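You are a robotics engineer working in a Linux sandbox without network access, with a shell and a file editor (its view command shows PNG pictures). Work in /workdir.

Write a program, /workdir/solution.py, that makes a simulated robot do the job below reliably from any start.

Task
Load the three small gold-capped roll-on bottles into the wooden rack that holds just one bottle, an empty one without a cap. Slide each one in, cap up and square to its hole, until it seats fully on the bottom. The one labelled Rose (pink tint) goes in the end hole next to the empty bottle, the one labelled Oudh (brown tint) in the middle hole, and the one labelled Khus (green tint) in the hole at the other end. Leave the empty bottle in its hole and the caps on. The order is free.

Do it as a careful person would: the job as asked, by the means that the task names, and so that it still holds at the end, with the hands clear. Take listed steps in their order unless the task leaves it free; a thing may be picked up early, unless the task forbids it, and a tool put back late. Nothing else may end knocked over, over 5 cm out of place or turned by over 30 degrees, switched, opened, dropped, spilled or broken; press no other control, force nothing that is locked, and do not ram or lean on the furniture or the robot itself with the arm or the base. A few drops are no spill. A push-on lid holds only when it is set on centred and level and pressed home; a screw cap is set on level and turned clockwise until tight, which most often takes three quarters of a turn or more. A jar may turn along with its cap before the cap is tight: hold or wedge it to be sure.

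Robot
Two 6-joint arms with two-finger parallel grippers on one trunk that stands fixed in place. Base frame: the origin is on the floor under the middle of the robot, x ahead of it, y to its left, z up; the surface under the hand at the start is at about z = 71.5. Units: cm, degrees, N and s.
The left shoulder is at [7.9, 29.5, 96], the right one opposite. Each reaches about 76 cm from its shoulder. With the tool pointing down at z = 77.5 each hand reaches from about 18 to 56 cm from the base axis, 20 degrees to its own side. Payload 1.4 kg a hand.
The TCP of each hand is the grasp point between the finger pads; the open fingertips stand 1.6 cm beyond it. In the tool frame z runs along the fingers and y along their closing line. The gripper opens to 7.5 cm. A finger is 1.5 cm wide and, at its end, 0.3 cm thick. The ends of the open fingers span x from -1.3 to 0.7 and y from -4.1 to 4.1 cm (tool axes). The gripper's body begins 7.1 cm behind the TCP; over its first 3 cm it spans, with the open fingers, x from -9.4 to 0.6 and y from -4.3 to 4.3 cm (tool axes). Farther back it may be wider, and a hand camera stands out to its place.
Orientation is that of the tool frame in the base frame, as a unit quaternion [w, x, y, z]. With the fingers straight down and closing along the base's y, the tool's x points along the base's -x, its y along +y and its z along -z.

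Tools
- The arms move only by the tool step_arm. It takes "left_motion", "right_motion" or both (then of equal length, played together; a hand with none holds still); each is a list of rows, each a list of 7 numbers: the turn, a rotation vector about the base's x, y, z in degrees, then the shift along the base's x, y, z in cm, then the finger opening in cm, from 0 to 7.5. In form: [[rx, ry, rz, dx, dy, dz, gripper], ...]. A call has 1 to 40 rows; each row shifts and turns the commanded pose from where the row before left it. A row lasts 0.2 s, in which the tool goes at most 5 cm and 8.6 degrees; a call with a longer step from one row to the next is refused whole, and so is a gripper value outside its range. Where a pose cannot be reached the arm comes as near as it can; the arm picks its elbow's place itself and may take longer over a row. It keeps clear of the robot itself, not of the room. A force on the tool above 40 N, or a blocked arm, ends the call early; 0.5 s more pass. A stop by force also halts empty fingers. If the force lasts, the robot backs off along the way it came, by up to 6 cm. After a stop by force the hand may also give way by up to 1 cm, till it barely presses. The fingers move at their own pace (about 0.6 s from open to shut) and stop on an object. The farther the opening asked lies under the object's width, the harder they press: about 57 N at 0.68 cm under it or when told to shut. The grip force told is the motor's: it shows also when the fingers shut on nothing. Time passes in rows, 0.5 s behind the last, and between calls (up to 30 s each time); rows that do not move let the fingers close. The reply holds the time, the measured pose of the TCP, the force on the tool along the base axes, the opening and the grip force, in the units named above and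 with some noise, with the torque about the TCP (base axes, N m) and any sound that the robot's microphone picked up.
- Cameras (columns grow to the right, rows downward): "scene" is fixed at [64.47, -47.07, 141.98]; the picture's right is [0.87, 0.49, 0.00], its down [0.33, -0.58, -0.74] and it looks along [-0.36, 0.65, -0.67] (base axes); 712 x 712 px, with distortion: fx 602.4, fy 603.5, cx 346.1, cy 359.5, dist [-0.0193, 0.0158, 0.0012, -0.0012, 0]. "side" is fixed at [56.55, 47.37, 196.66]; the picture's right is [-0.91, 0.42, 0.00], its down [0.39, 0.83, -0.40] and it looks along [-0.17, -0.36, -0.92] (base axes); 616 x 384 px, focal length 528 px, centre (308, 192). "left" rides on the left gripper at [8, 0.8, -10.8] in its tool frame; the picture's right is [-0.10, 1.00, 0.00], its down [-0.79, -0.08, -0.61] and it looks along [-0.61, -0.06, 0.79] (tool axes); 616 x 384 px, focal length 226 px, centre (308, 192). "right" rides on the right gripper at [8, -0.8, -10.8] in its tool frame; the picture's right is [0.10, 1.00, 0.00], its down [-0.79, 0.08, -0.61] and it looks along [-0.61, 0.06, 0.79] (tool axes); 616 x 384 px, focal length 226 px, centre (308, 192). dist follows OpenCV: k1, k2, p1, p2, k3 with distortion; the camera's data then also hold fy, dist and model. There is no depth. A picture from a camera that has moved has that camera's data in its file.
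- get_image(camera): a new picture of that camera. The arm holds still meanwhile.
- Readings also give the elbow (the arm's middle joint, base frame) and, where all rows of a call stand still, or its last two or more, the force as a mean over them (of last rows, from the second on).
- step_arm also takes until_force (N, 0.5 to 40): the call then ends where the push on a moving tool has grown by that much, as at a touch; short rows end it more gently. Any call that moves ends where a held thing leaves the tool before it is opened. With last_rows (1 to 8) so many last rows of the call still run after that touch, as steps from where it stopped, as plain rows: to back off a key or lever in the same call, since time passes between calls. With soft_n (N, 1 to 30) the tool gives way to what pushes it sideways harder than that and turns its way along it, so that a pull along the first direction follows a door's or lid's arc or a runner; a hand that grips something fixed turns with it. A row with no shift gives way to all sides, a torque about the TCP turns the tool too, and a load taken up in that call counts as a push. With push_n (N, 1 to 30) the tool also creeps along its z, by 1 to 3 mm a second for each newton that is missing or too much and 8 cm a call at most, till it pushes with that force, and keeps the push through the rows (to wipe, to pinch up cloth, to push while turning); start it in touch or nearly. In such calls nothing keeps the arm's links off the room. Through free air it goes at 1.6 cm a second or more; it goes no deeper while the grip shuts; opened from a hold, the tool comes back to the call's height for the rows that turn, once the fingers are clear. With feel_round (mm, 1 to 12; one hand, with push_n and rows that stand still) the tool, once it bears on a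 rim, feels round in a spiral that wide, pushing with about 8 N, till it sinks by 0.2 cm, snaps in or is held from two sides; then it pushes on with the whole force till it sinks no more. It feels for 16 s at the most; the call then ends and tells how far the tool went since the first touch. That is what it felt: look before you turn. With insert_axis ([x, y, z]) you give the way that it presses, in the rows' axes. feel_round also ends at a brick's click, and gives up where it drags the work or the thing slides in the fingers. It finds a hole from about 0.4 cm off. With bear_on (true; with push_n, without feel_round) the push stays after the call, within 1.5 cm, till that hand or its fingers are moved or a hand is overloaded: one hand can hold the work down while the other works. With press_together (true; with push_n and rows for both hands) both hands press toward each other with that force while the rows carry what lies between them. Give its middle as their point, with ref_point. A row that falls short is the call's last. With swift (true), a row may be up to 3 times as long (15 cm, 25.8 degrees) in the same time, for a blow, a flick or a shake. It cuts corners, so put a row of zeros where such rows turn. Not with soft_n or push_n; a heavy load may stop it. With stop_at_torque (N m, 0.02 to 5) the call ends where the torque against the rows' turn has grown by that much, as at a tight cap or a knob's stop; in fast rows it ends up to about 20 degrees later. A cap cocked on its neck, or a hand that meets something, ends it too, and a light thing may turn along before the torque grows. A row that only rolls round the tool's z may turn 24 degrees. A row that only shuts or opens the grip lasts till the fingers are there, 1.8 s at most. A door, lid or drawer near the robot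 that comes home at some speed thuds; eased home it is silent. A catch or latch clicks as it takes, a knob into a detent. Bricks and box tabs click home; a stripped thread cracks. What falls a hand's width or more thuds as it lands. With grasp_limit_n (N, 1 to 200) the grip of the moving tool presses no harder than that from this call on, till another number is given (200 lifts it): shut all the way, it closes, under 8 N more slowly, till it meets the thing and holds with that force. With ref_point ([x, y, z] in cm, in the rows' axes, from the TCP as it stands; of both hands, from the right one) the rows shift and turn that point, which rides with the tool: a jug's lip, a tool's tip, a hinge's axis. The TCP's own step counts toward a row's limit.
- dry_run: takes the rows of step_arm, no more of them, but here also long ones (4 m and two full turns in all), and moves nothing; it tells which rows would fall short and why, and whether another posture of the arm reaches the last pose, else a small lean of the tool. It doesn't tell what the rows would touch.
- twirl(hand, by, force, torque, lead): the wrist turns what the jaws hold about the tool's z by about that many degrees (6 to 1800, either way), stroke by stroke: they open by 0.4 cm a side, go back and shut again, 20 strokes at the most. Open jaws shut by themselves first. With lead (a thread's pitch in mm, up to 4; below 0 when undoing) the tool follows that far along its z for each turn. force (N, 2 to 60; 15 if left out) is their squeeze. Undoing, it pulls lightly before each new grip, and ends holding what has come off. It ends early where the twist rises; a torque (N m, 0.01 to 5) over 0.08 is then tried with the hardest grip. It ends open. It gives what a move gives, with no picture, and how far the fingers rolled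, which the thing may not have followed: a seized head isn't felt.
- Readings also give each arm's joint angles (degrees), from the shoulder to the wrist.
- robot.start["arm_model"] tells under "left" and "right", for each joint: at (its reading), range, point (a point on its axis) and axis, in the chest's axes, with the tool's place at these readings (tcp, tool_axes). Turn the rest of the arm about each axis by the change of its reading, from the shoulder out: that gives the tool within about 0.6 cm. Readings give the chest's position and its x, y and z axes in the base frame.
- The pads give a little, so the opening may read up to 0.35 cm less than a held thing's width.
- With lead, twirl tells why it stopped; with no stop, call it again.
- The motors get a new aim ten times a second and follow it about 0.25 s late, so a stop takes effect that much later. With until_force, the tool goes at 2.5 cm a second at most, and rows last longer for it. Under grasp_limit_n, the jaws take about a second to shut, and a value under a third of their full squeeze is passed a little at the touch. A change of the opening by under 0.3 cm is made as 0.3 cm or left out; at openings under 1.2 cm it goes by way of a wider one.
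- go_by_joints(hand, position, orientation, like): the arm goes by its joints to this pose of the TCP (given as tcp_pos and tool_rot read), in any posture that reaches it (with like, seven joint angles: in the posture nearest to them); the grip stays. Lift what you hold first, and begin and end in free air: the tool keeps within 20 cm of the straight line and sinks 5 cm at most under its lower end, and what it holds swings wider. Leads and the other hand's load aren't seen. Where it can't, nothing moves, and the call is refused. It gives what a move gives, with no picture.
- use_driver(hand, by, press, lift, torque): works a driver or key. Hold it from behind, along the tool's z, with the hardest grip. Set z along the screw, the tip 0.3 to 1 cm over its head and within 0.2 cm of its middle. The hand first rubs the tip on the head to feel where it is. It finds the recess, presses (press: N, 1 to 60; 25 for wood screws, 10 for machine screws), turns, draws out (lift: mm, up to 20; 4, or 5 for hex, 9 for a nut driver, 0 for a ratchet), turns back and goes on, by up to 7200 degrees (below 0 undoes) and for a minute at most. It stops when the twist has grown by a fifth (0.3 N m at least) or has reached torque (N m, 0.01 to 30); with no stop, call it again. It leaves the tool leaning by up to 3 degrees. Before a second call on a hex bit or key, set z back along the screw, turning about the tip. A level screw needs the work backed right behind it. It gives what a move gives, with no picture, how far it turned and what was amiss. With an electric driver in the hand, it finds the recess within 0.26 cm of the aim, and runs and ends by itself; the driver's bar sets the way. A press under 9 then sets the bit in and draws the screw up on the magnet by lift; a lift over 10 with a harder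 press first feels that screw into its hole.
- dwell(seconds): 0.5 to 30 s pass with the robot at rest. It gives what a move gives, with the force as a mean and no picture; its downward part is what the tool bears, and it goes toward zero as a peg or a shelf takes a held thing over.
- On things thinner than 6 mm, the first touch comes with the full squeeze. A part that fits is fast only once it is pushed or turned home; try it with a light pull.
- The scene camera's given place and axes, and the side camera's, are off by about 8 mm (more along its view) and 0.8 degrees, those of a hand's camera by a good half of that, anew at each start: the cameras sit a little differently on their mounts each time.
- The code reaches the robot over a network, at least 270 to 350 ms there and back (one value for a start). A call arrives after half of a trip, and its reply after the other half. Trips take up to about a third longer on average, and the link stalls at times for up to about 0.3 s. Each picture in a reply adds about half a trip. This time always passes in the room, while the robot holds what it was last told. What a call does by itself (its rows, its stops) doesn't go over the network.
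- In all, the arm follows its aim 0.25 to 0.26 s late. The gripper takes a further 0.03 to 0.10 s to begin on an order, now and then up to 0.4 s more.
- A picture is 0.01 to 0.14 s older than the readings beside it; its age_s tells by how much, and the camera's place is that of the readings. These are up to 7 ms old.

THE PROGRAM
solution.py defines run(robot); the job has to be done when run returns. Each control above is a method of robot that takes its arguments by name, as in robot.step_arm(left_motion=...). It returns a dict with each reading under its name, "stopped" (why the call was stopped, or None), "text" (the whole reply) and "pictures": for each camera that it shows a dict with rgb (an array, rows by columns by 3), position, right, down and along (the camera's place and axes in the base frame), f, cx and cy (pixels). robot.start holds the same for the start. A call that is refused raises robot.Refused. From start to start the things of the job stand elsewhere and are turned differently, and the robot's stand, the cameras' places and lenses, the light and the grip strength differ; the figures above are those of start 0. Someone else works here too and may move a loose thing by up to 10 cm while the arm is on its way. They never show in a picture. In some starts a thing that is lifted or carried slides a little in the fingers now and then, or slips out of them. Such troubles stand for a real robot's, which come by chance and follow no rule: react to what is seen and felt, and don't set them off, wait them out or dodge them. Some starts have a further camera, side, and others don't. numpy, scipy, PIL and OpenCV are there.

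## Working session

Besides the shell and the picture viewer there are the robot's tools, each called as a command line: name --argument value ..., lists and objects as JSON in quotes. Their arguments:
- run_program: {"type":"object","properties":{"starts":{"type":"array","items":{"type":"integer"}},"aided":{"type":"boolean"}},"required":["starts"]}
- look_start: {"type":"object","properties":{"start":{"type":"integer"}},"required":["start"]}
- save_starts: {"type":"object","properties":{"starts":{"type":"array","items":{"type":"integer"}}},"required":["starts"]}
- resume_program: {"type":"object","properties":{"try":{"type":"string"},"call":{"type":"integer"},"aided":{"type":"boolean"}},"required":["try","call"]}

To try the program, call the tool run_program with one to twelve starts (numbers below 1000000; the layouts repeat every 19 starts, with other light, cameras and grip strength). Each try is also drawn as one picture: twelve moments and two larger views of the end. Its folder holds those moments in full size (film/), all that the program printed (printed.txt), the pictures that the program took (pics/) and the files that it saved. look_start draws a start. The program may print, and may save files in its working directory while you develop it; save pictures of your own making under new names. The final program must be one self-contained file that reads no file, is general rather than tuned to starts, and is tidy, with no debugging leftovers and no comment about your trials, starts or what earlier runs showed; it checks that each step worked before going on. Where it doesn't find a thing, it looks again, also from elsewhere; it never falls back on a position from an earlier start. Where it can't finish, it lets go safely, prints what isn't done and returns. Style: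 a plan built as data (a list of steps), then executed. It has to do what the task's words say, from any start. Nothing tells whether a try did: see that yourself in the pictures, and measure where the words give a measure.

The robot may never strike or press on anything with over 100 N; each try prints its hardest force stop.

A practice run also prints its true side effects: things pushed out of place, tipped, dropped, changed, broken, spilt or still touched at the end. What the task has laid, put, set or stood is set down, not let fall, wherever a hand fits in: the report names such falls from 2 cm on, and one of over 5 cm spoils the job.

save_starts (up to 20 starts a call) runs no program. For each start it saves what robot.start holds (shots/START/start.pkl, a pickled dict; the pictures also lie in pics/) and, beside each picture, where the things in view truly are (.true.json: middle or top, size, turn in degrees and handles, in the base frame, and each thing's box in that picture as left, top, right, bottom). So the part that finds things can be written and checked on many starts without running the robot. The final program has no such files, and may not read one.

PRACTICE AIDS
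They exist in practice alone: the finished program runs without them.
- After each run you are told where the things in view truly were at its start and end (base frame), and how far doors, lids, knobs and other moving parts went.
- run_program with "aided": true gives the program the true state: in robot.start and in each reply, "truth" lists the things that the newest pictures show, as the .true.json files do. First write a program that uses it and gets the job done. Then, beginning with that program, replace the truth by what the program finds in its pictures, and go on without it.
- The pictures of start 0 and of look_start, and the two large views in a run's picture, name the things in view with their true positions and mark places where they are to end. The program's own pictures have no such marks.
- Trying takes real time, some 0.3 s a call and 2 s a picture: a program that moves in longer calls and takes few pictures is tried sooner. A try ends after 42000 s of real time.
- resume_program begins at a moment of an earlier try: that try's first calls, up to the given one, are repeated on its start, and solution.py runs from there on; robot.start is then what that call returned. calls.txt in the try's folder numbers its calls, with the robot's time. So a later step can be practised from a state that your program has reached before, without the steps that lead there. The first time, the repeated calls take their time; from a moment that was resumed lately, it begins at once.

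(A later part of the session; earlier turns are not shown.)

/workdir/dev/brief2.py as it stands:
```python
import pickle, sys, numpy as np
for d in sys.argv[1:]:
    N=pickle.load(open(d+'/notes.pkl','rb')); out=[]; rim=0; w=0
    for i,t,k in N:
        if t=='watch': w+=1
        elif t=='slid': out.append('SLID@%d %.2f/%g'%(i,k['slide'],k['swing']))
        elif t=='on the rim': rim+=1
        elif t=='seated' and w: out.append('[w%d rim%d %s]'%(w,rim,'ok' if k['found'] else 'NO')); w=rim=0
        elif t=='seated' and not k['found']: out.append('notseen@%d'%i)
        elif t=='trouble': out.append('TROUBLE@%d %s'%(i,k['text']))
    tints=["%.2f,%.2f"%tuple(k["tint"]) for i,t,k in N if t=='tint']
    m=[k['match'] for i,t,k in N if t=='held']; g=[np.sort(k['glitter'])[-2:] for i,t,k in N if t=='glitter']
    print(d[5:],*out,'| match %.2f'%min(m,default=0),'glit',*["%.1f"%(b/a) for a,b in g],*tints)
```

```bash
cd /workdir && ls && wc -l src/*.py && python3 dev/brief2.py runs/014_* 2>&1 | head -60
```

```text
dev
old
pics
runs
shots
solution.py
src
start0
  216 src/10_head.py
  290 src/20_vision.py
  186 src/30_arm.py
  635 src/40_job.py
 1327 total
014_start40 [w8 rim0 ok] [w7 rim0 ok] [w14 rim1 ok] | match 0.84 glit 4.5 -0.29,-0.14 -0.15,-0.79 0.29,-0.59
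014_start42 SLID@157 2.65/0 TROUBLE@163 the rack was lost from view TROUBLE@175 the rack was lost from view TROUBLE@187 the rack was lost from view TROUBLE@199 the rack was lost from view [w11 rim0 ok] SLID@274 1.65/0 [w18 rim1 ok] [w7 rim0 ok] | match 0.73 glit 4.0 -0.27,-0.87 -0.32,-0.20 0.32,-0.68
014_start45 [w7 rim0 ok] [w9 rim0 ok] [w7 rim0 ok] | match 0.89 glit 4.7 0.30,-0.49 -0.14,-0.75 -0.24,-0.23
014_start47 [w8 rim0 ok] [w7 rim0 ok] [w7 rim0 ok] | match 0.93 glit 3.8 -0.09,-0.42 -0.14,-0.06 0.26,-0.35 -0.19,-0.04
014_start53 [w13 rim1 ok] [w7 rim0 ok] SLID@116 0.15/0 [w9 rim0 ok] | match 0.85 glit 4.5 -0.24,-0.73 -0.24,-0.18 0.27,-0.50
014_start56 [w7 rim0 ok] [w7 rim0 ok] [w9 rim0 ok] | match 0.86 glit 4.8 -0.29,-0.26 -0.21,-0.77 0.29,-0.55
014_start57 SLID@53 1.00/0 [w8 rim0 ok] [w8 rim0 ok] [w7 rim0 ok] | match 0.89 glit 4.2 -0.28,-0.16 -0.25,-0.87 0.30,-0.50
014_start61 [w8 rim0 ok] [w12 rim0 ok] SLID@254 0.30/0 [w7 rim0 ok] | match 0.93 glit 3.0 0.23,-0.39 -0.06,-0.53 -0.13,-0.05
014_start64 [w15 rim1 ok] [w7 rim0 ok] [w7 rim0 ok] | match 0.87 glit 5.0 -0.29,-0.29 -0.25,-0.84 0.32,-0.43
014_start72 [w14 rim1 ok] [w8 rim0 ok] [w8 rim0 ok] | match 0.90 glit 5.0 -0.35,-0.90 0.32,-0.63 -0.31,-0.31
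```

```bash
cd /workdir && cat src/10_head.py src/20_vision.py
```

```text
"""Load the Rose, Oudh and Khus roll-on bottles into their holes in the sales rack.

The fixed cameras say roughly where things are.  The hand's camera then measures the rack, the
bottles and the fingers by fitting their outlines; these fits also calibrate the arm, whose
readings are some degrees off.  Lengths are in cm, angles in radians unless marked otherwise.
"""
from collections import namedtuple
from copy import deepcopy
from functools import lru_cache, partial
from itertools import permutations, product

import cv2
import numpy as np
from scipy.spatial.transform import Rotation

# ---------------------------------------------------------------- the things and the robot

TABLE_Z = 71.5
RACK_HALF = np.array([9.6, 2.6])
RACK_HEIGHT, RACK_FLOOR = 3.1, 0.8
HOLE_HALF, HOLE_PITCH, HOLES = 1.1, 3.6, 5
RADIUS, CAP_RADIUS = 0.9, 0.88
LABEL_FOOT, LABEL_TOP = 1.2, 3.6     # heights above a bottle's bottom
CAP_FOOT, CAP_TOP, BARE_TOP = 5.55, 7.75, 6.65
GRIP_HEIGHT = 5.7
TINTS = {"Rose": (-0.3, -0.15), "Oudh": (-0.3, -0.78), "Khus": (0.3, -0.47)}    # see tint_of
OPEN = 7.5
TRAVEL_Z = TABLE_Z + 17.0            # for the fingers: a held bottle passes over all the others
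NEAR_BODY = (14.0, 27.0)             # the x within which the hand may meet the robot's own platform
WORKSPACE = np.array([[15.0, -70.0], [85.0, 70.0]])
HANDS = {"left": 1, "right": -1}
UP = np.array([0.0, 0.0, 1.0])
MIDDLE = CAP_TOP / 2 * UP
DEG = np.pi / 180
ELBOW, STRAIGHT_ELBOW = 2, 16 * DEG
LUMA = np.float32([0.35, 0.5, 0.15])


class Trouble(Exception):
    """A step did not work."""


# ---------------------------------------------------------------- geometry

inv = np.linalg.inv
norm = np.linalg.norm


def unit(v):
    return v / np.maximum(norm(v, axis=-1, keepdims=True), 1e-9)


def turn(vector):
    return cv2.Rodrigues(np.asarray(vector, float))[0]


def turn_vector(matrix):
    return Rotation.from_matrix(matrix).as_rotvec()


def pose(rotation, position):
    result = np.eye(4)
    result[:3, :3], result[:3, 3] = rotation, position
    return result


def pose_from_axes(axes, position):
    u, _, v = np.linalg.svd(np.column_stack(axes))
    return pose(u @ v, position)


def apply(transform, points):
    return np.asarray(points) @ transform[:3, :3].T + transform[:3, 3]


def shifted(transform, shift):
    return pose(transform[:3, :3], transform[:3, 3] + shift)


def twist_pose(twist):
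    return pose(turn(twist[:3]), twist[3:])


def twist_between(a, b):
    """The turn and shift that lead from pose a to pose b, in a's axes."""
    step = inv(a) @ b
    return np.r_[turn_vector(step[:3, :3]), step[:3, 3]]


def blend(a, b, part):
    return a @ twist_pose(part * twist_between(a, b))


def tool_turn(heading, tilt):
    """Fingers pointing down, raised by tilt toward the heading and closing across it."""
    return turn(heading * UP) @ turn([0, np.pi - tilt, 0])


def direction(heading):
    return np.array([np.cos(heading), np.sin(heading), 0.0])


def heading_of(vector):
    return np.arctan2(vector[1], vector[0])


def wrap(angle, period=2 * np.pi):
    return (angle + period / 2) % period - period / 2


class Chain:
    """An arm's kinematics, from the robot's own model of it."""

    def __init__(self, model, chest):
        self.used = used = [i for i, axis in enumerate(model["axis"]) if any(axis)]
        self.home = np.array(model["at"])[used] * DEG
        self.limits = np.array(model["range"])[used] * DEG
        self.limits[ELBOW, 0] = STRAIGHT_ELBOW
        self.points = apply(chest, np.array(model["point"])[used])
        self.axes = unit(np.array(model["axis"])[used]) @ chest[:3, :3].T
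        self.tool = chest @ pose_from_axes(model["tool_axes"], model["tcp"])

    def links(self, joints):
        link, result = np.eye(4), []
        for point, axis, angle in zip(self.points, self.axes, joints - self.home):
            rotation = turn(axis * angle)
            link = link @ pose(rotation, point - rotation @ point)
            result.append(link)
        return np.array(result)

    def forward(self, joints):
        return self.links(joints)[-1] @ self.tool

    def jacobian(self, joints, point):
        """How a point that rides on the tool shifts (rows 0-2) and turns (3-5) with the joints."""
        links = self.links(joints)
        axes = np.einsum("nij,nj->ni", links[:, :3, :3], self.axes)
        points = np.einsum("nij,nj->ni", links[:, :3, :3], self.points) + links[:, :3, 3]
        return np.vstack([np.cross(axes, point - points).T, axes.T])

    def solve(self, goal, seed):
        """The joints nearest to a tool pose, and by how much they miss it."""
        weight = np.array([1, 1, 1, 20, 20, 20.0])

        def missed(joints):
            now = self.forward(joints)
            return now[:3, 3], weight * np.r_[goal[:3, 3] - now[:3, 3], turn_vector(goal[:3, :3] @ now[:3, :3].T)]

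        joints, damping, (place, miss) = seed, 1.0, missed(seed)
        for _ in range(40):
            jacobian = weight[:, None] * self.jacobian(joints, place)
            step = np.linalg.solve(jacobian.T @ jacobian + damping * np.eye(6), jacobian.T @ miss)
            trial = np.clip(joints + step * min(1, 0.4 / (abs(step).max() + 1e-12)), *self.limits.T)
            if abs(trial - joints).max() < 2e-5:
                break
            if norm(missed(trial)[1]) < norm(miss):
                joints, damping, (place, miss) = trial, max(damping / 3, 0.05), missed(trial)
            else:
                damping *= 10
        return joints, norm(miss)


class Belief:
    """A Gaussian estimate of named groups of numbers."""

    def __init__(self):
        self.mean, self.cov, self.slots = np.zeros(0), np.zeros((0, 0)), {}

    def reset(self, name, mean, sigma):
        if name not in self.slots:
            self.slots[name] = np.arange(len(self.mean), len(self.mean) + len(mean))
            self.mean, self.cov = np.pad(self.mean, (0, len(mean))), np.pad(self.cov, (0, len(mean)))
        slot = self.slots[name]
        self.mean[slot], self.cov[slot], self.cov[:, slot] = mean, 0, 0
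        self.loosen(name, sigma)

    def loosen(self, name, sigma):
        self.cov[self.slots[name], self.slots[name]] += np.square(sigma)

    def fade(self, name, kept, sigma):
        """Let a group forget all but the given share of what is known about it."""
        slot = self.slots[name]
        self.mean[slot] *= kept
        self.cov[slot] *= kept[:, None]
        self.cov[:, slot] *= kept
        self.loosen(name, sigma * np.sqrt(1 - kept ** 2))

    def get(self, name, state=None):
        return (self.mean if state is None else state)[self.slots[name]]

    @staticmethod
    def slope(function, state):
        here, step = function(state), 1e-5
        return np.column_stack([function(state + step * axis) - here for axis in np.eye(len(state))]) / step

    def condition(self, state, slope, residual):
        """Mean, covariance and surprise, given that slope @ (truth - state) = residual +- 1."""
        basis, triangle = np.linalg.qr(slope)
        residual = basis.T @ residual + triangle @ (state - self.mean)
        spread = triangle @ self.cov @ triangle.T + np.eye(len(triangle))
        gain = np.linalg.solve(spread, triangle @ self.cov).T
        cov = self.cov - gain @ triangle @ self.cov
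        surprise = np.sqrt(residual @ np.linalg.solve(spread, residual))
        return self.mean + gain @ residual, (cov + cov.T) / 2, surprise

    def given(self, error, sigma):
        """Mean and covariance, given that error(state) = 0 +- sigma."""
        def scaled(state):
            return np.atleast_1d(error(state) / np.asarray(sigma))
        return self.condition(self.mean, self.slope(scaled, self.mean), -scaled(self.mean))[:2]

    def adopt(self, estimate):
        self.mean, self.cov = estimate[:2]

    def copy(self):
        return deepcopy(self)


# ---------------------------------------------------------------- pictures and outlines

class View:
    """One picture with its camera."""

    def __init__(self, picture):
        self.rgb = picture["rgb"].astype(np.float32)
        self.light = self.rgb @ LUMA
        self.clear = np.pad(np.ones_like(self.light)[3:-3, 3:-3], 3)
        self.pose = pose_from_axes([picture[k] for k in ("right", "down", "along")], picture["position"])
        self.focal = np.array([picture["f"], picture.get("fy", picture["f"])])
        self.centre = np.array([picture["cx"], picture["cy"]]) - 0.5
        self.distortion = np.array(picture.get("dist", np.zeros(5)), float)

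    def pixels(self, points):
        """Where points given in the camera's frame show in the picture."""
        depth = np.maximum(points[..., 2], 1e-3)
        x, y = points[..., 0] / depth, points[..., 1] / depth
        if self.distortion.any():
            k1, k2, p1, p2, k3 = self.distortion
            r = np.minimum(x * x + y * y, 1.0)
            gain = 1 + r * (k1 + r * (k2 + r * k3))
            x, y = (x * gain + 2 * p1 * x * y + p2 * (r + 2 * x * x),
                    y * gain + 2 * p2 * x * y + p1 * (r + 2 * y * y))
        return np.stack([x, y], -1) * self.focal + self.centre

    def project(self, points):
        return self.pixels(apply(inv(self.pose), points))

    def hide(self, corners):
        """Leave out what lies behind a convex body, given in the camera's frame."""
        cv2.fillConvexPoly(self.clear, cv2.convexHull(np.int32(self.pixels(corners).round())), 0)

    def shows(self, pixels):
        return sample(self.clear, pixels) > 0.9


def sample(image, pixels):
    grid = np.clip(pixels, -1e4, 1e4).astype(np.float32).reshape(-1, *pixels.shape[-2:])
    values = cv2.remap(image, grid[..., 0], grid[..., 1], cv2.INTER_LINEAR, borderMode=cv2.BORDER_REPLICATE)
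    return values.reshape(pixels.shape[:-1] + image.shape[2:])


def yellowness(rgb):
    return np.log((rgb[..., 1] + 10) / (rgb[..., 2] + 10))


def redness(rgb):
    return np.log((rgb[..., 0] + 10) / (rgb[..., 1] + 10))


Outline = namedtuple("Outline", "points along outward kind")
Fit = namedtuple("Fit", "mean cov surprise agree seen outline")
BRIGHT, DARK, GOLD, PAPER, OTHER, GLASS = range(6)      # what lies inside an edge
NARROW, WIDE = (6, 4, 3, 2, 2), (10, 8, 6, 4, 3, 2, 2)  # pixels searched in each round of a fit


def outline_of(samples):
    return Outline(*(np.array(column) for column in zip(*samples)))


def straight_edge(a, b, outward, kind, spacing=0.4, margin=0.25):
    a, b = np.array(a, float), np.array(b, float)
    length = norm(b - a)
    parts = np.linspace(margin, length - margin, max(2, int(length / spacing))) / length
    return [(a + part * (b - a), (b - a) / length, outward, kind) for part in parts]


def round_edge(radius, height, angles, way, kind):
    return [(radius * direction(a) + height * UP, direction(a + np.pi / 2), way * UP, kind) for a in angles]


def hole_place(hole):
    return np.array([HOLE_PITCH * (hole - (HOLES - 1) / 2), 0.0, 0.0])


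def rack_outline():
    """The edges of the rack's top, in a frame at the middle of that top."""
    samples = []
    faces = [(np.zeros(3), *RACK_HALF, 1)] + [(hole_place(i), HOLE_HALF, HOLE_HALF, -1) for i in range(HOLES)]
    for (middle, x, y, way), side in product(faces, (-1, 1)):
        samples += straight_edge(middle + [-x, side * y, 0], middle + [x, side * y, 0], [0, way * side, 0], BRIGHT)
        samples += straight_edge(middle + [side * x, -y, 0], middle + [side * x, y, 0], [way * side, 0, 0], BRIGHT)
    return outline_of(samples)


def finger_outline():
    """The edges of the open fingertips as the hand's camera sees them, in the tool frame."""
    samples = []
    for s in (-1, 1):
        samples += straight_edge([0.6, 4.05 * s, 1.45], [0.6, 4.52 * s, -1.05], [0, s, 0], DARK, 0.2, 0.1)
        samples += straight_edge([0.45, 3.75 * s, 1.52], [-0.45, 3.75 * s, 1.52], [0, -s, 0], DARK, 0.15, 0.1)
        samples += straight_edge([-0.5, 3.75 * s, 1.47], [-1.6, 3.75 * s, 0.23], [0, -s, 0], DARK, 0.2, 0.1)
        samples += straight_edge([0.6, 3.82 * s, 1.55], [0.6, 3.98 * s, 1.55], [0, 0, 1], DARK, 0.05, 0.03)
    return outline_of(samples)


RACK_OUTLINE, FINGER_OUTLINE = rack_outline(), finger_outline()


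def bottle_outline(seen_as, sunk=0.0):
    """The edges of a bottle that is so far sunk into a hole, in a frame at the middle of its bottom."""
    eye = inv(seen_as)[:3, 3]
    front, arc = heading_of(eye), np.linspace(-45, 45, 7) * DEG
    graze = np.arccos(min(RADIUS / norm(eye[:2]), 1))
    samples = round_edge(RADIUS, LABEL_FOOT, front + arc, -1, PAPER)
    samples += round_edge(RADIUS, LABEL_TOP, front + arc, 1, PAPER)
    samples += round_edge(CAP_RADIUS, CAP_FOOT, front + arc, -1, GOLD)
    samples += round_edge(CAP_RADIUS, CAP_TOP - 0.05, front + arc, 1, DARK)
    if eye[2] > CAP_TOP + 0.25 * norm(eye[:2]):
        samples += round_edge(CAP_RADIUS - 0.05, CAP_TOP, front + np.pi + arc, 1, OTHER)
    for side in (direction(front - graze), direction(front + graze)):
        samples += straight_edge(CAP_RADIUS * side + CAP_FOOT * UP, CAP_RADIUS * side + CAP_TOP * UP, side, GOLD, 0.3)
        samples += straight_edge(0.85 * side + LABEL_FOOT * UP, 0.85 * side + 4.8 * UP, side, GLASS, 0.5)
    return outline_of([edge for edge in samples if edge[0][2] > sunk + 0.2])


def edge_pixels(view, seen_as, outline):
    """Where an outline lies in the picture, with its directions along and outward."""
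    at = view.pixels(apply(seen_as, outline.points))
    along = unit(view.pixels(apply(seen_as, outline.points + 0.05 * outline.along)) - at)
    out = view.pixels(apply(seen_as, outline.points + 0.05 * outline.outward)) - at
    normal = along[:, ::-1] * [1, -1]
    return at, along, normal * np.sign((normal * out).sum(1))[:, None]


def edge_strength(view, at, along, normal, kind, offsets):
    """How much each offset along the normals looks like an edge of the given kind."""
    line = at[:, None] + offsets[:, None] * normal[:, None]
    inner, outer = (np.mean([sample(view.rgb, line + way * normal[:, None] + k * along[:, None])
                             for k in (-1, 0, 1)], axis=0) for way in (-1, 1))
    level = (inner + outer).mean(axis=(1, 2))[:, None] / 2 + 12
    brighter = (inner - outer) @ LUMA / level
    differs = norm(inner - outer, axis=-1) / level / np.sqrt(3)
    golder = np.minimum(differs, 4 * (yellowness(inner) - yellowness(outer)))
    paler = np.maximum(brighter, redness(outer) - redness(inner))
    return np.choose(kind[:, None], [brighter, -brighter, golder, paler, differs, differs])


def find_edges(view, at, along, normal, kind, reach):
    """For each point of an outline, the offset to the edge in the picture and whether there is one."""
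    offsets = np.arange(-reach - 0.5, reach + 0.6, 0.25)
    strength = edge_strength(view, at, along, normal, kind, offsets)
    before, here, after = strength[:, :-2], strength[:, 1:-1], strength[:, 2:]
    merit = np.minimum(here, 0.25) * np.exp(-0.5 * (offsets[1:-1] / reach) ** 2) + 0.1 * here
    merit = np.where((here >= before) & (here > after), merit, -1)
    best = np.arange(len(at)), merit.argmax(1)
    curve = np.minimum(before[best] - 2 * here[best] + after[best], -1e-6)
    offset = offsets[1:-1][best[1]] + 0.25 * np.clip(0.5 * (before[best] - after[best]) / curve, -1, 1)
    return offset, (merit[best] > 0) & (here[best] > 0.05)


def fit_outline(view, belief, place, shape, start=None, reaches=NARROW, noise=1.0):
    """Fit place(state), a thing's pose in the camera's frame, so that its outline lies on edges."""
    state = belief.mean if start is None else start
    for reach in reaches:
        seen_as = place(state)
        outline = shape(seen_as) if callable(shape) else shape
        at, along, normal = edge_pixels(view, seen_as, outline)
        offset, found = find_edges(view, at, along, normal, outline.kind, reach)
        rows = belief.slope(lambda s: (view.pixels(apply(place(s), outline.points)) * normal).sum(1), state)
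        seen = view.shows(at)
        glass = seen & found & (outline.kind == GLASS)
        if glass.any():                             # the glass tells its middle, but not its width
            offset[glass] -= offset[glass].mean()
            rows[glass] -= rows[glass].mean(axis=0)
        miss = offset
        for scale in (reach, reach / 2, reach / 4, reach / 4):
            weight = (seen & found) / np.sqrt(1 + (miss / scale) ** 2) / (noise * reach / 2)
            mean, cov, surprise = belief.condition(state, weight[:, None] * rows, weight * offset)
            miss = offset - rows @ (mean - state)
        state = mean
    return Fit(state, cov, surprise, seen & found & (abs(miss) < 0.8), seen, outline)


def agreement(fit, part=True):
    """The share of an outline's visible points that lie on edges."""
    return (fit.agree & part).sum() / max((fit.seen & part).sum(), 1)


# ---------------------------------------------------------------- searching the table

def table_grid(low, high, cell, z):
    xs, ys = np.arange(low[0], high[0], cell), np.arange(low[1], high[1], cell)
    return np.stack([*np.meshgrid(xs, ys), np.full((len(ys), len(xs)), z)], -1)


def peaks(score, count, radius):
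    """The highest local maxima of a map, as index pairs."""
    score, found = score.copy(), []
    for _ in range(count):
        row, column = np.unravel_index(score.argmax(), score.shape)
        found.append((row, column))
        cv2.circle(score, (int(column), int(row)), int(radius), -9, -1)
    return found


def search_racks(view, low, high, count, apart, cell=0.25):
    """Poses where the picture looks like a bright top with a row of dark holes, with their scores."""
    pad = int(11 / cell)
    grid = table_grid(np.array(low) - pad * cell, np.array(high) + pad * cell, cell, TABLE_Z + RACK_HEIGHT)
    pixels = view.project(grid)
    shown = np.float32(view.shows(pixels))
    image = (np.log(sample(view.light, pixels) + 12) - 4.5) * shown
    x, y = np.meshgrid(*[np.arange(-pad, pad + 1) * cell] * 2)
    yaws, scores = np.arange(0, 180, 4) * DEG, []

    def summed(values, weights):
        return cv2.matchTemplate(values, np.float32(weights), cv2.TM_CCORR)

    for yaw in yaws:
        u, v = abs(x * np.cos(yaw) + y * np.sin(yaw)), abs(y * np.cos(yaw) - x * np.sin(yaw))
        area = (u < RACK_HALF[0] + 0.6) & (v < RACK_HALF[1] + 0.6)
        wood = (u < RACK_HALF[0]) & (v < RACK_HALF[1])
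        pattern = wood - 2.0 * (wood & (abs(wrap(u, HOLE_PITCH)) < HOLE_HALF) & (v < HOLE_HALF))
        pattern = (pattern - pattern[area].mean()) * area
        number = np.maximum(summed(shown, area), 1)
        level = summed(image, area) / number
        variance = np.maximum(summed(image * image, area) / number - level ** 2, 0) + 0.003
        match = summed(image, pattern) - level * summed(shown, pattern)
        scores.append(match / np.sqrt(variance * (pattern ** 2).sum() * area.sum()))
    best, which = np.max(scores, axis=0), np.argmax(scores, axis=0)
    return [(best[r, c], pose(turn(yaws[which[r, c]] * UP), grid[r + pad, c + pad]))
            for r, c in peaks(best, count, apart / cell)]


def bottle_surface(view, bottoms, axis, height, across):
    """The pixels of the point on a bottle's near side at a height, and so far across from its middle."""
    centres = bottoms + height * axis
    side = unit(np.cross(axis, view.pose[:3, 3] - centres))
    front = np.cross(side, axis) * np.sqrt(np.maximum(RADIUS ** 2 - across ** 2, 0))
    return view.project(centres + across * side + front)


def bottle_patch(view, bottle, heights, acrosses):
    """The pixels of a bottle's near side, by height and across."""
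    return bottle_surface(view, bottle[:3, 3], bottle[:3, 2], heights[:, None, None], acrosses[:, None])


def skin_of(view, bottle, heights):
    """A bottle's near side, unrolled."""
    return np.log(sample(view.rgb, bottle_patch(view, bottle, heights, np.linspace(-0.55, 0.55, 13))) + 20)


def search_bottles(view, low, high, axes, count, cell=0.25):
    """Poses where the picture looks like a gold cap on a bottle along one of the axes, with their scores."""
    gold, scores, places = yellowness(view.rgb), [], []
    for axis in axes:
        bottoms = table_grid(low, high, cell, TABLE_Z + RADIUS * (1 - axis[2])) - (CAP_FOOT + CAP_TOP) / 2 * axis * [1, 1, 0]

        def mean_at(image, heights, acrosses):
            return np.mean([sample(image, bottle_surface(view, bottoms, axis, height, across))
                            for height, across in product(heights, acrosses)], axis=0)

        cap = np.min([mean_at(gold, [height], (-0.5, 0, 0.5)) for height in (6.0, 7.1)], axis=0)
        around = [mean_at(gold, (6.1, 7.1), [-1.4]), mean_at(gold, (6.1, 7.1), [1.4]),
                  mean_at(gold, (4.9, 4.2), (-0.4, 0.4)), mean_at(gold, (3.2, 1.8), (-0.4, 0.4))]
        score = cap - (np.max(around, axis=0) + np.mean(around, axis=0)) / 2
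        scores.append(np.where(mean_at(view.clear, (2.0, 6.6), [0]) > 0.9, score, -1))
        places.append(bottoms)
    best, which = np.max(scores, axis=0), np.argmax(scores, axis=0)
    return [(best[at], bottle_pose(places[which[at]][at], axes[which[at]])) for at in peaks(best, count, 3 / cell)]


def bottle_pose(bottom, axis):
    """The frame of a bottle that stands or lies; when it lies, its x points down."""
    return pose(turn(heading_of(axis) * UP) @ turn([0, np.arccos(axis[2]), 0]), bottom)


def tint_of(view, bottle):
    """How much greener and lighter the table looks through a bottle's oil than beside it."""
    oil, table = (np.median(sample(view.rgb, bottle_patch(view, bottle, np.linspace(3.85, 4.4, 5), across)), axis=(0, 1))
                  for across in (np.linspace(-0.5, 0.5, 7), np.r_[-2.2:-1.2:6j, 1.2:2.2:6j]))
    share = np.log((oil + 5) / (table + 5))
    return np.array([1.5 * (share[1] - share[0]), share @ LUMA])


def may_be(name, tint):
    """Whether a tint fits a name about as well as any other."""
    return norm(tint - TINTS[name]) < min(norm(tint - other) for other in TINTS.values()) + 0.2


def neck_glitter(view, rack):
    """For each hole, how much fine detail shows where the neck of a bottle in it would be."""
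    corners = np.sqrt(np.maximum(cv2.cornerMinEigenVal(np.log(view.light + 12), 3), 0))
    necks = [bottle_patch(view, shifted(rack, rack[:3, :3] @ hole_place(hole)), np.linspace(2.8, 4.4, 8),
                          np.linspace(-0.7, 0.7, 7)) for hole in range(HOLES)]
    return np.array([sample(corners, neck).mean() if view.shows(neck).all() else np.nan for neck in necks])
```

```bash
cd /workdir && cat src/30_arm.py; cat dev/build.sh; cat dev/hook.py
```

```text
# ---------------------------------------------------------------- the arms

def raised(tool):
    return shifted(tool, max(0, TRAVEL_Z - tool[2, 3]) * UP)


def row_between(a, b):
    return [*(turn_vector(b[:3, :3] @ a[:3, :3].T) / DEG).tolist(), *(b - a)[:3, 3].tolist()]


class Arm:
    """One arm.  Its poses are true ones: the readings, corrected by what the pictures have shown."""

    FRICTION = np.array([0.26, 0.6, 0.5, 0.5, 0.25, 0.35]) * DEG     # how far a joint trails its aim
    BACKLASH = np.array([0.12, 0.05, 0.04, 0.04, 0.05, 0.05]) * DEG
    FINGER = np.array([(x, y, 1.8) for x, y in product((0.8, -0.6), (-0.1, 0.45))]
                      + [(x, y, -5.5) for x, y in product((0.8, -6.8), (-0.1, 2.3))])
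    BODY = np.array(list(product((1.0, -9.6), (-5.0, 5.0), (-5.5, -10.0))))
    ROWS = 40

    def __init__(self, robot, hand, belief):
        self.robot, self.hand, self.belief = robot, hand, belief
        start = robot.start
        self.chain = Chain(start["arm_model"][hand], pose_from_axes(start["chest axes"], start["chest position"]))
        self.shoulder = self.chain.points[0]
        self.camera = inv(self.chain.tool) @ View(start["pictures"][hand]).pose
        self.joints = self.aim = self.chain.home
        self.lead = {way: way * self.FRICTION for way in (-1, 1)}
        self.width, self.opening = start[hand + "_grip_width"], OPEN
        self.calibrated = False
        belief.reset(hand + " base", np.zeros(6), [0.6 * DEG] * 3 + [0.6] * 3)
        belief.reset(hand + " joints", np.zeros(6), 2.0 * DEG)
        belief.reset(hand + " backlash", np.zeros(6), self.BACKLASH)
        belief.reset(hand + " camera", np.zeros(6), [0.5 * DEG] * 3 + [0.4, 0.4, 0.7])

    def base(self, state=None):
        error = twist_pose(self.belief.get(self.hand + " base", state))
        return shifted(error, self.shoulder - error[:3, :3] @ self.shoulder)

    def offsets(self, state=None):
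        return self.belief.get(self.hand + " joints", state) + self.belief.get(self.hand + " backlash", state)

    def tool(self, state=None):
        return self.base(state) @ self.chain.forward(self.joints + self.offsets(state))

    def mount(self, state=None):
        return self.camera @ twist_pose(self.belief.get(self.hand + " camera", state))

    def eye(self, state=None):
        return self.tool(state) @ self.mount(state)

    def bearing(self, point):
        return heading_of(point - self.shoulder)

    def look(self, masked=True):
        view = View(self.robot.get_image(camera=self.hand)["pictures"][self.hand])
        self.joints, _ = self.chain.solve(view.pose @ inv(self.camera), self.joints)
        view.pose = self.eye()
        finger = self.FINGER + [0, self.width / 2, 0]
        for part in (finger, finger * [1, -1, 1], self.BODY) if masked else ():
            view.hide(apply(inv(self.mount()), part))
        return view

    def reaches(self, goal):
        """Whether the arm gets to a pose from above, with room to spare in its joints and to the robot's body."""
        joints, readings = np.array([0, 35, 85, 20, 90, 0]) * DEG, []
        joints[0] = self.bearing(goal[:3, 3]) * np.sign(self.chain.axes[0, 2])
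        for place, bend in ((goal, 10 * DEG), (raised(goal), 3 * DEG)):
            joints, miss = self.chain.solve(inv(self.base()) @ place, joints)
            reading = joints - self.offsets()
            spare = np.minimum(reading - self.chain.limits[:, 0], self.chain.limits[:, 1] - reading)
            if miss > 0.05 or np.delete(spare, ELBOW).min() < 4 * DEG or joints[ELBOW] < STRAIGHT_ELBOW + bend:
                return False
            readings.append(shifted(self.chain.forward(reading), [-1.5, 0, -1]))
        nearest = apply(goal, np.vstack([self.BODY, self.camera[:3, 3]]))[:, 0].min()
        if not NEAR_BODY[0] < nearest < NEAR_BODY[1]:
            return nearest > NEAR_BODY[0]
        way = [self.chain.forward(self.aim), *readings[::-1]]
        rows = [[*row_between(a, b), self.opening] for a, b in zip(way, way[1:])]
        return "robot's body" not in self.robot.dry_run(**{self.hand + "_motion": rows})["text"]

    def send(self, aims, **options):
        """Step through joint aims, a row or more to each."""
        rows, before, last = [], self.joints, self.chain.forward(self.aim)
        for aim in map(self.chain.forward, aims):
            step = np.array(row_between(last, aim))
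            count = int(max(norm(step[:3]) / 8, norm(step[3:]) / 4.5)) + 1
            rows += [[*(step / count).tolist(), self.opening]] * count
            last = aim
        for first in range(0, len(rows), self.ROWS):
            reply = self.robot.step_arm(**{self.hand + "_motion": rows[first:first + self.ROWS]}, **options)
            if reply["stopped"]:
                break
        joints = np.array(reply[self.hand + "_joint angles"])[self.chain.used] * DEG
        place = self.chain.forward(joints)[:3, 3]
        refine = np.linalg.pinv(self.chain.jacobian(joints, place)[:3])
        self.joints = joints + refine @ (reply[self.hand + "_tcp_pos"] - place)
        self.width = reply[self.hand + "_grip_width"]
        self.aim = self.joints if reply["stopped"] else aims[-1]
        moved = abs(self.joints - before)
        self.belief.fade(self.hand + " backlash", np.exp(-moved / (0.3 * DEG)), self.BACKLASH)
        self.belief.loosen(self.hand + " joints", 0.004 * moved)
        if reply["stopped"]:
            raise Trouble(f"the {self.hand} arm was stopped: {reply['stopped']}")

    def learn_friction(self, step):
        """After a step through free air, note how far the joints that moved trail their aims."""
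        for way in (-1, 1):
            news = np.clip(self.aim - self.joints - self.lead[way], -2 * self.FRICTION, 2 * self.FRICTION)
            self.lead[way] = self.lead[way] + 0.35 * news * (way * step > 0)
            gap = np.clip(way * (self.lead[way] - self.lead[-way]), 0.5 * self.FRICTION, 5 * self.FRICTION)
            self.lead[-way] = self.lead[way] - way * gap

    def start_afresh(self):
        """Make the commanded pose the measured one: a stop or a row that falls short puts it off."""
        here = self.chain.forward(self.joints)
        self.robot.go_by_joints(hand=self.hand, position=here[:3, 3].tolist(),
                                orientation=np.roll(Rotation.from_matrix(here[:3, :3]).as_quat(), 1).tolist(),
                                like=np.insert(self.joints / DEG, ELBOW, 0).tolist())
        self.aim, self.lead = self.joints, {way: way * self.FRICTION for way in (-1, 1)}

    def move(self, *goals, pace=2.5):
        """Go straight through tool poses, by about pace cm a row."""
        offsets, back, here, path = self.offsets(), inv(self.base()), self.tool(), [self.joints]
        for goal in goals:
            twist = twist_between(here, goal)
            count = int(max(norm(twist[3:]) / pace, norm(twist[:3]) / (2 * pace * DEG))) + 1
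            for part in np.arange(1, count + 1) / count:
                joints, miss = self.chain.solve(back @ blend(here, goal, part), path[-1] + offsets)
                if miss > 2.5:
                    raise Trouble(f"the {self.hand} arm cannot go that way")
                path.append(joints - offsets)
            here = goal
        steps = np.diff(path, axis=0)
        path[-1:] = [path[-1] - steps[-1] / 3, path[-1]]
        lead, aims = self.aim - self.joints, []
        for step, joints in zip(np.diff(path, axis=0), path[1:]):
            wanted = np.where(step > 0, self.lead[1], self.lead[-1])
            lead = lead + (wanted - lead) * np.minimum(abs(step) / (0.08 * DEG), 1)
            aims.append(joints + lead)
        self.send(aims)
        self.learn_friction(steps[-1] * (abs(steps[-1]) > 0.5 * DEG))

    def travel(self, goal):
        """Go up, across at a safe height and down to a pose."""
        self.move(raised(self.tool()), raised(goal), *([goal] if goal[2, 3] < TRAVEL_Z else []))

    def nudge(self, goal, point, slack, free=True):
        """One small step that brings a point of the tool to where the goal pose has it.

        slack is the error that matters: sideways, in height and in angle.  Joints whose share would
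        be tiny stay stuck; the others are led by their friction.
        """
        goal, before = inv(self.base()) @ goal, self.joints
        tool = self.chain.forward(before + self.offsets())
        at, weight = apply(tool, point), 1 / np.repeat(slack, [2, 1, 3])
        shift = apply(goal, point) - at
        miss = weight * np.r_[shift, turn_vector(goal[:3, :3] @ tool[:3, :3].T)]
        jacobian = weight[:, None] * self.chain.jacobian(before + self.offsets(), at)
        choices = []
        for moving in product((0, 1), repeat=6):
            slope = jacobian * moving
            step = np.linalg.solve(slope.T @ slope + np.eye(6) / (8 * DEG) ** 2, slope.T @ miss)
            jitter = (norm(jacobian, axis=0) * 0.25 * self.FRICTION) ** 2 @ moving
            choices.append((norm(miss - jacobian @ step) ** 2 + jitter, step * moving))
        step = min(choices, key=lambda choice: choice[0])[1]
        lead = np.where(step == 0, self.aim - before, np.where(step > 0, self.lead[1], self.lead[-1]))
        parts = np.linspace(0, 1, 3 + int(norm(shift) / 0.3))
        self.send([before + lead + part * step for part in parts])
        if free:
            self.learn_friction(step)

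    def relax(self):
        """Stop pressing, and stay put."""
        self.send([self.joints + (self.lead[1] + self.lead[-1]) / 2] * 2)

    def grip(self, opening, **options):
        self.opening = opening
        self.send([self.aim], **options)

    def park(self):
        side = HANDS[self.hand]
        self.opening = OPEN
        self.travel(pose(tool_turn(0.3 * side, 0), [self.shoulder[0] + 17, self.shoulder[1] + 17 * side, TABLE_Z + 28]))
#!/bin/sh
cd /workdir && cat src/*.py $1 dev/hook.py > solution.py && python3 -m pyflakes solution.py 2>/dev/null; python3 -c "import ast;ast.parse(open('/workdir/solution.py').read())"


# ---- development hook: logs every call
import pickle as _pickle, traceback as _tb
class _Proxy:
    def __init__(s, robot):
        s._r = robot; s.start = robot.start; s.Refused = robot.Refused; s.log = [('start', {}, robot.start)]
    def __getattr__(s, name):
        def call(**k):
            r = getattr(s._r, name)(**k); s.log.append((name, k, r))
            if name == 'step_arm' and (r['stopped'] or 'sound' in r['text'] or 'heard' in r['text']):
                print('   ## call', len(s.log) - 1, 'stopped:', r['stopped'], [l for l in r['text'].split('\n') if not l.startswith(('left', 'right', 'chest'))])
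            return r
        return call
_run = run
def run(robot):
    global PROXY
    np.set_printoptions(precision=2, suppress=True, linewidth=200)
    PROXY = p = _Proxy(robot)
    try:
        _run(p)
    finally:
        for n, k, r in p.log:
            for pic in (r.get('pictures') or {}).values():
                pic['rgb'] = cv2.imencode('.png', pic['rgb'])[1]
        _pickle.dump(p.log, open('log.pkl', 'wb'))
        _pickle.dump(NOTES, open('notes.pkl', 'wb'))
NOTES = []
def note(tag, **k):
    NOTES.append((len(PROXY.log) - 1, tag, k))
```

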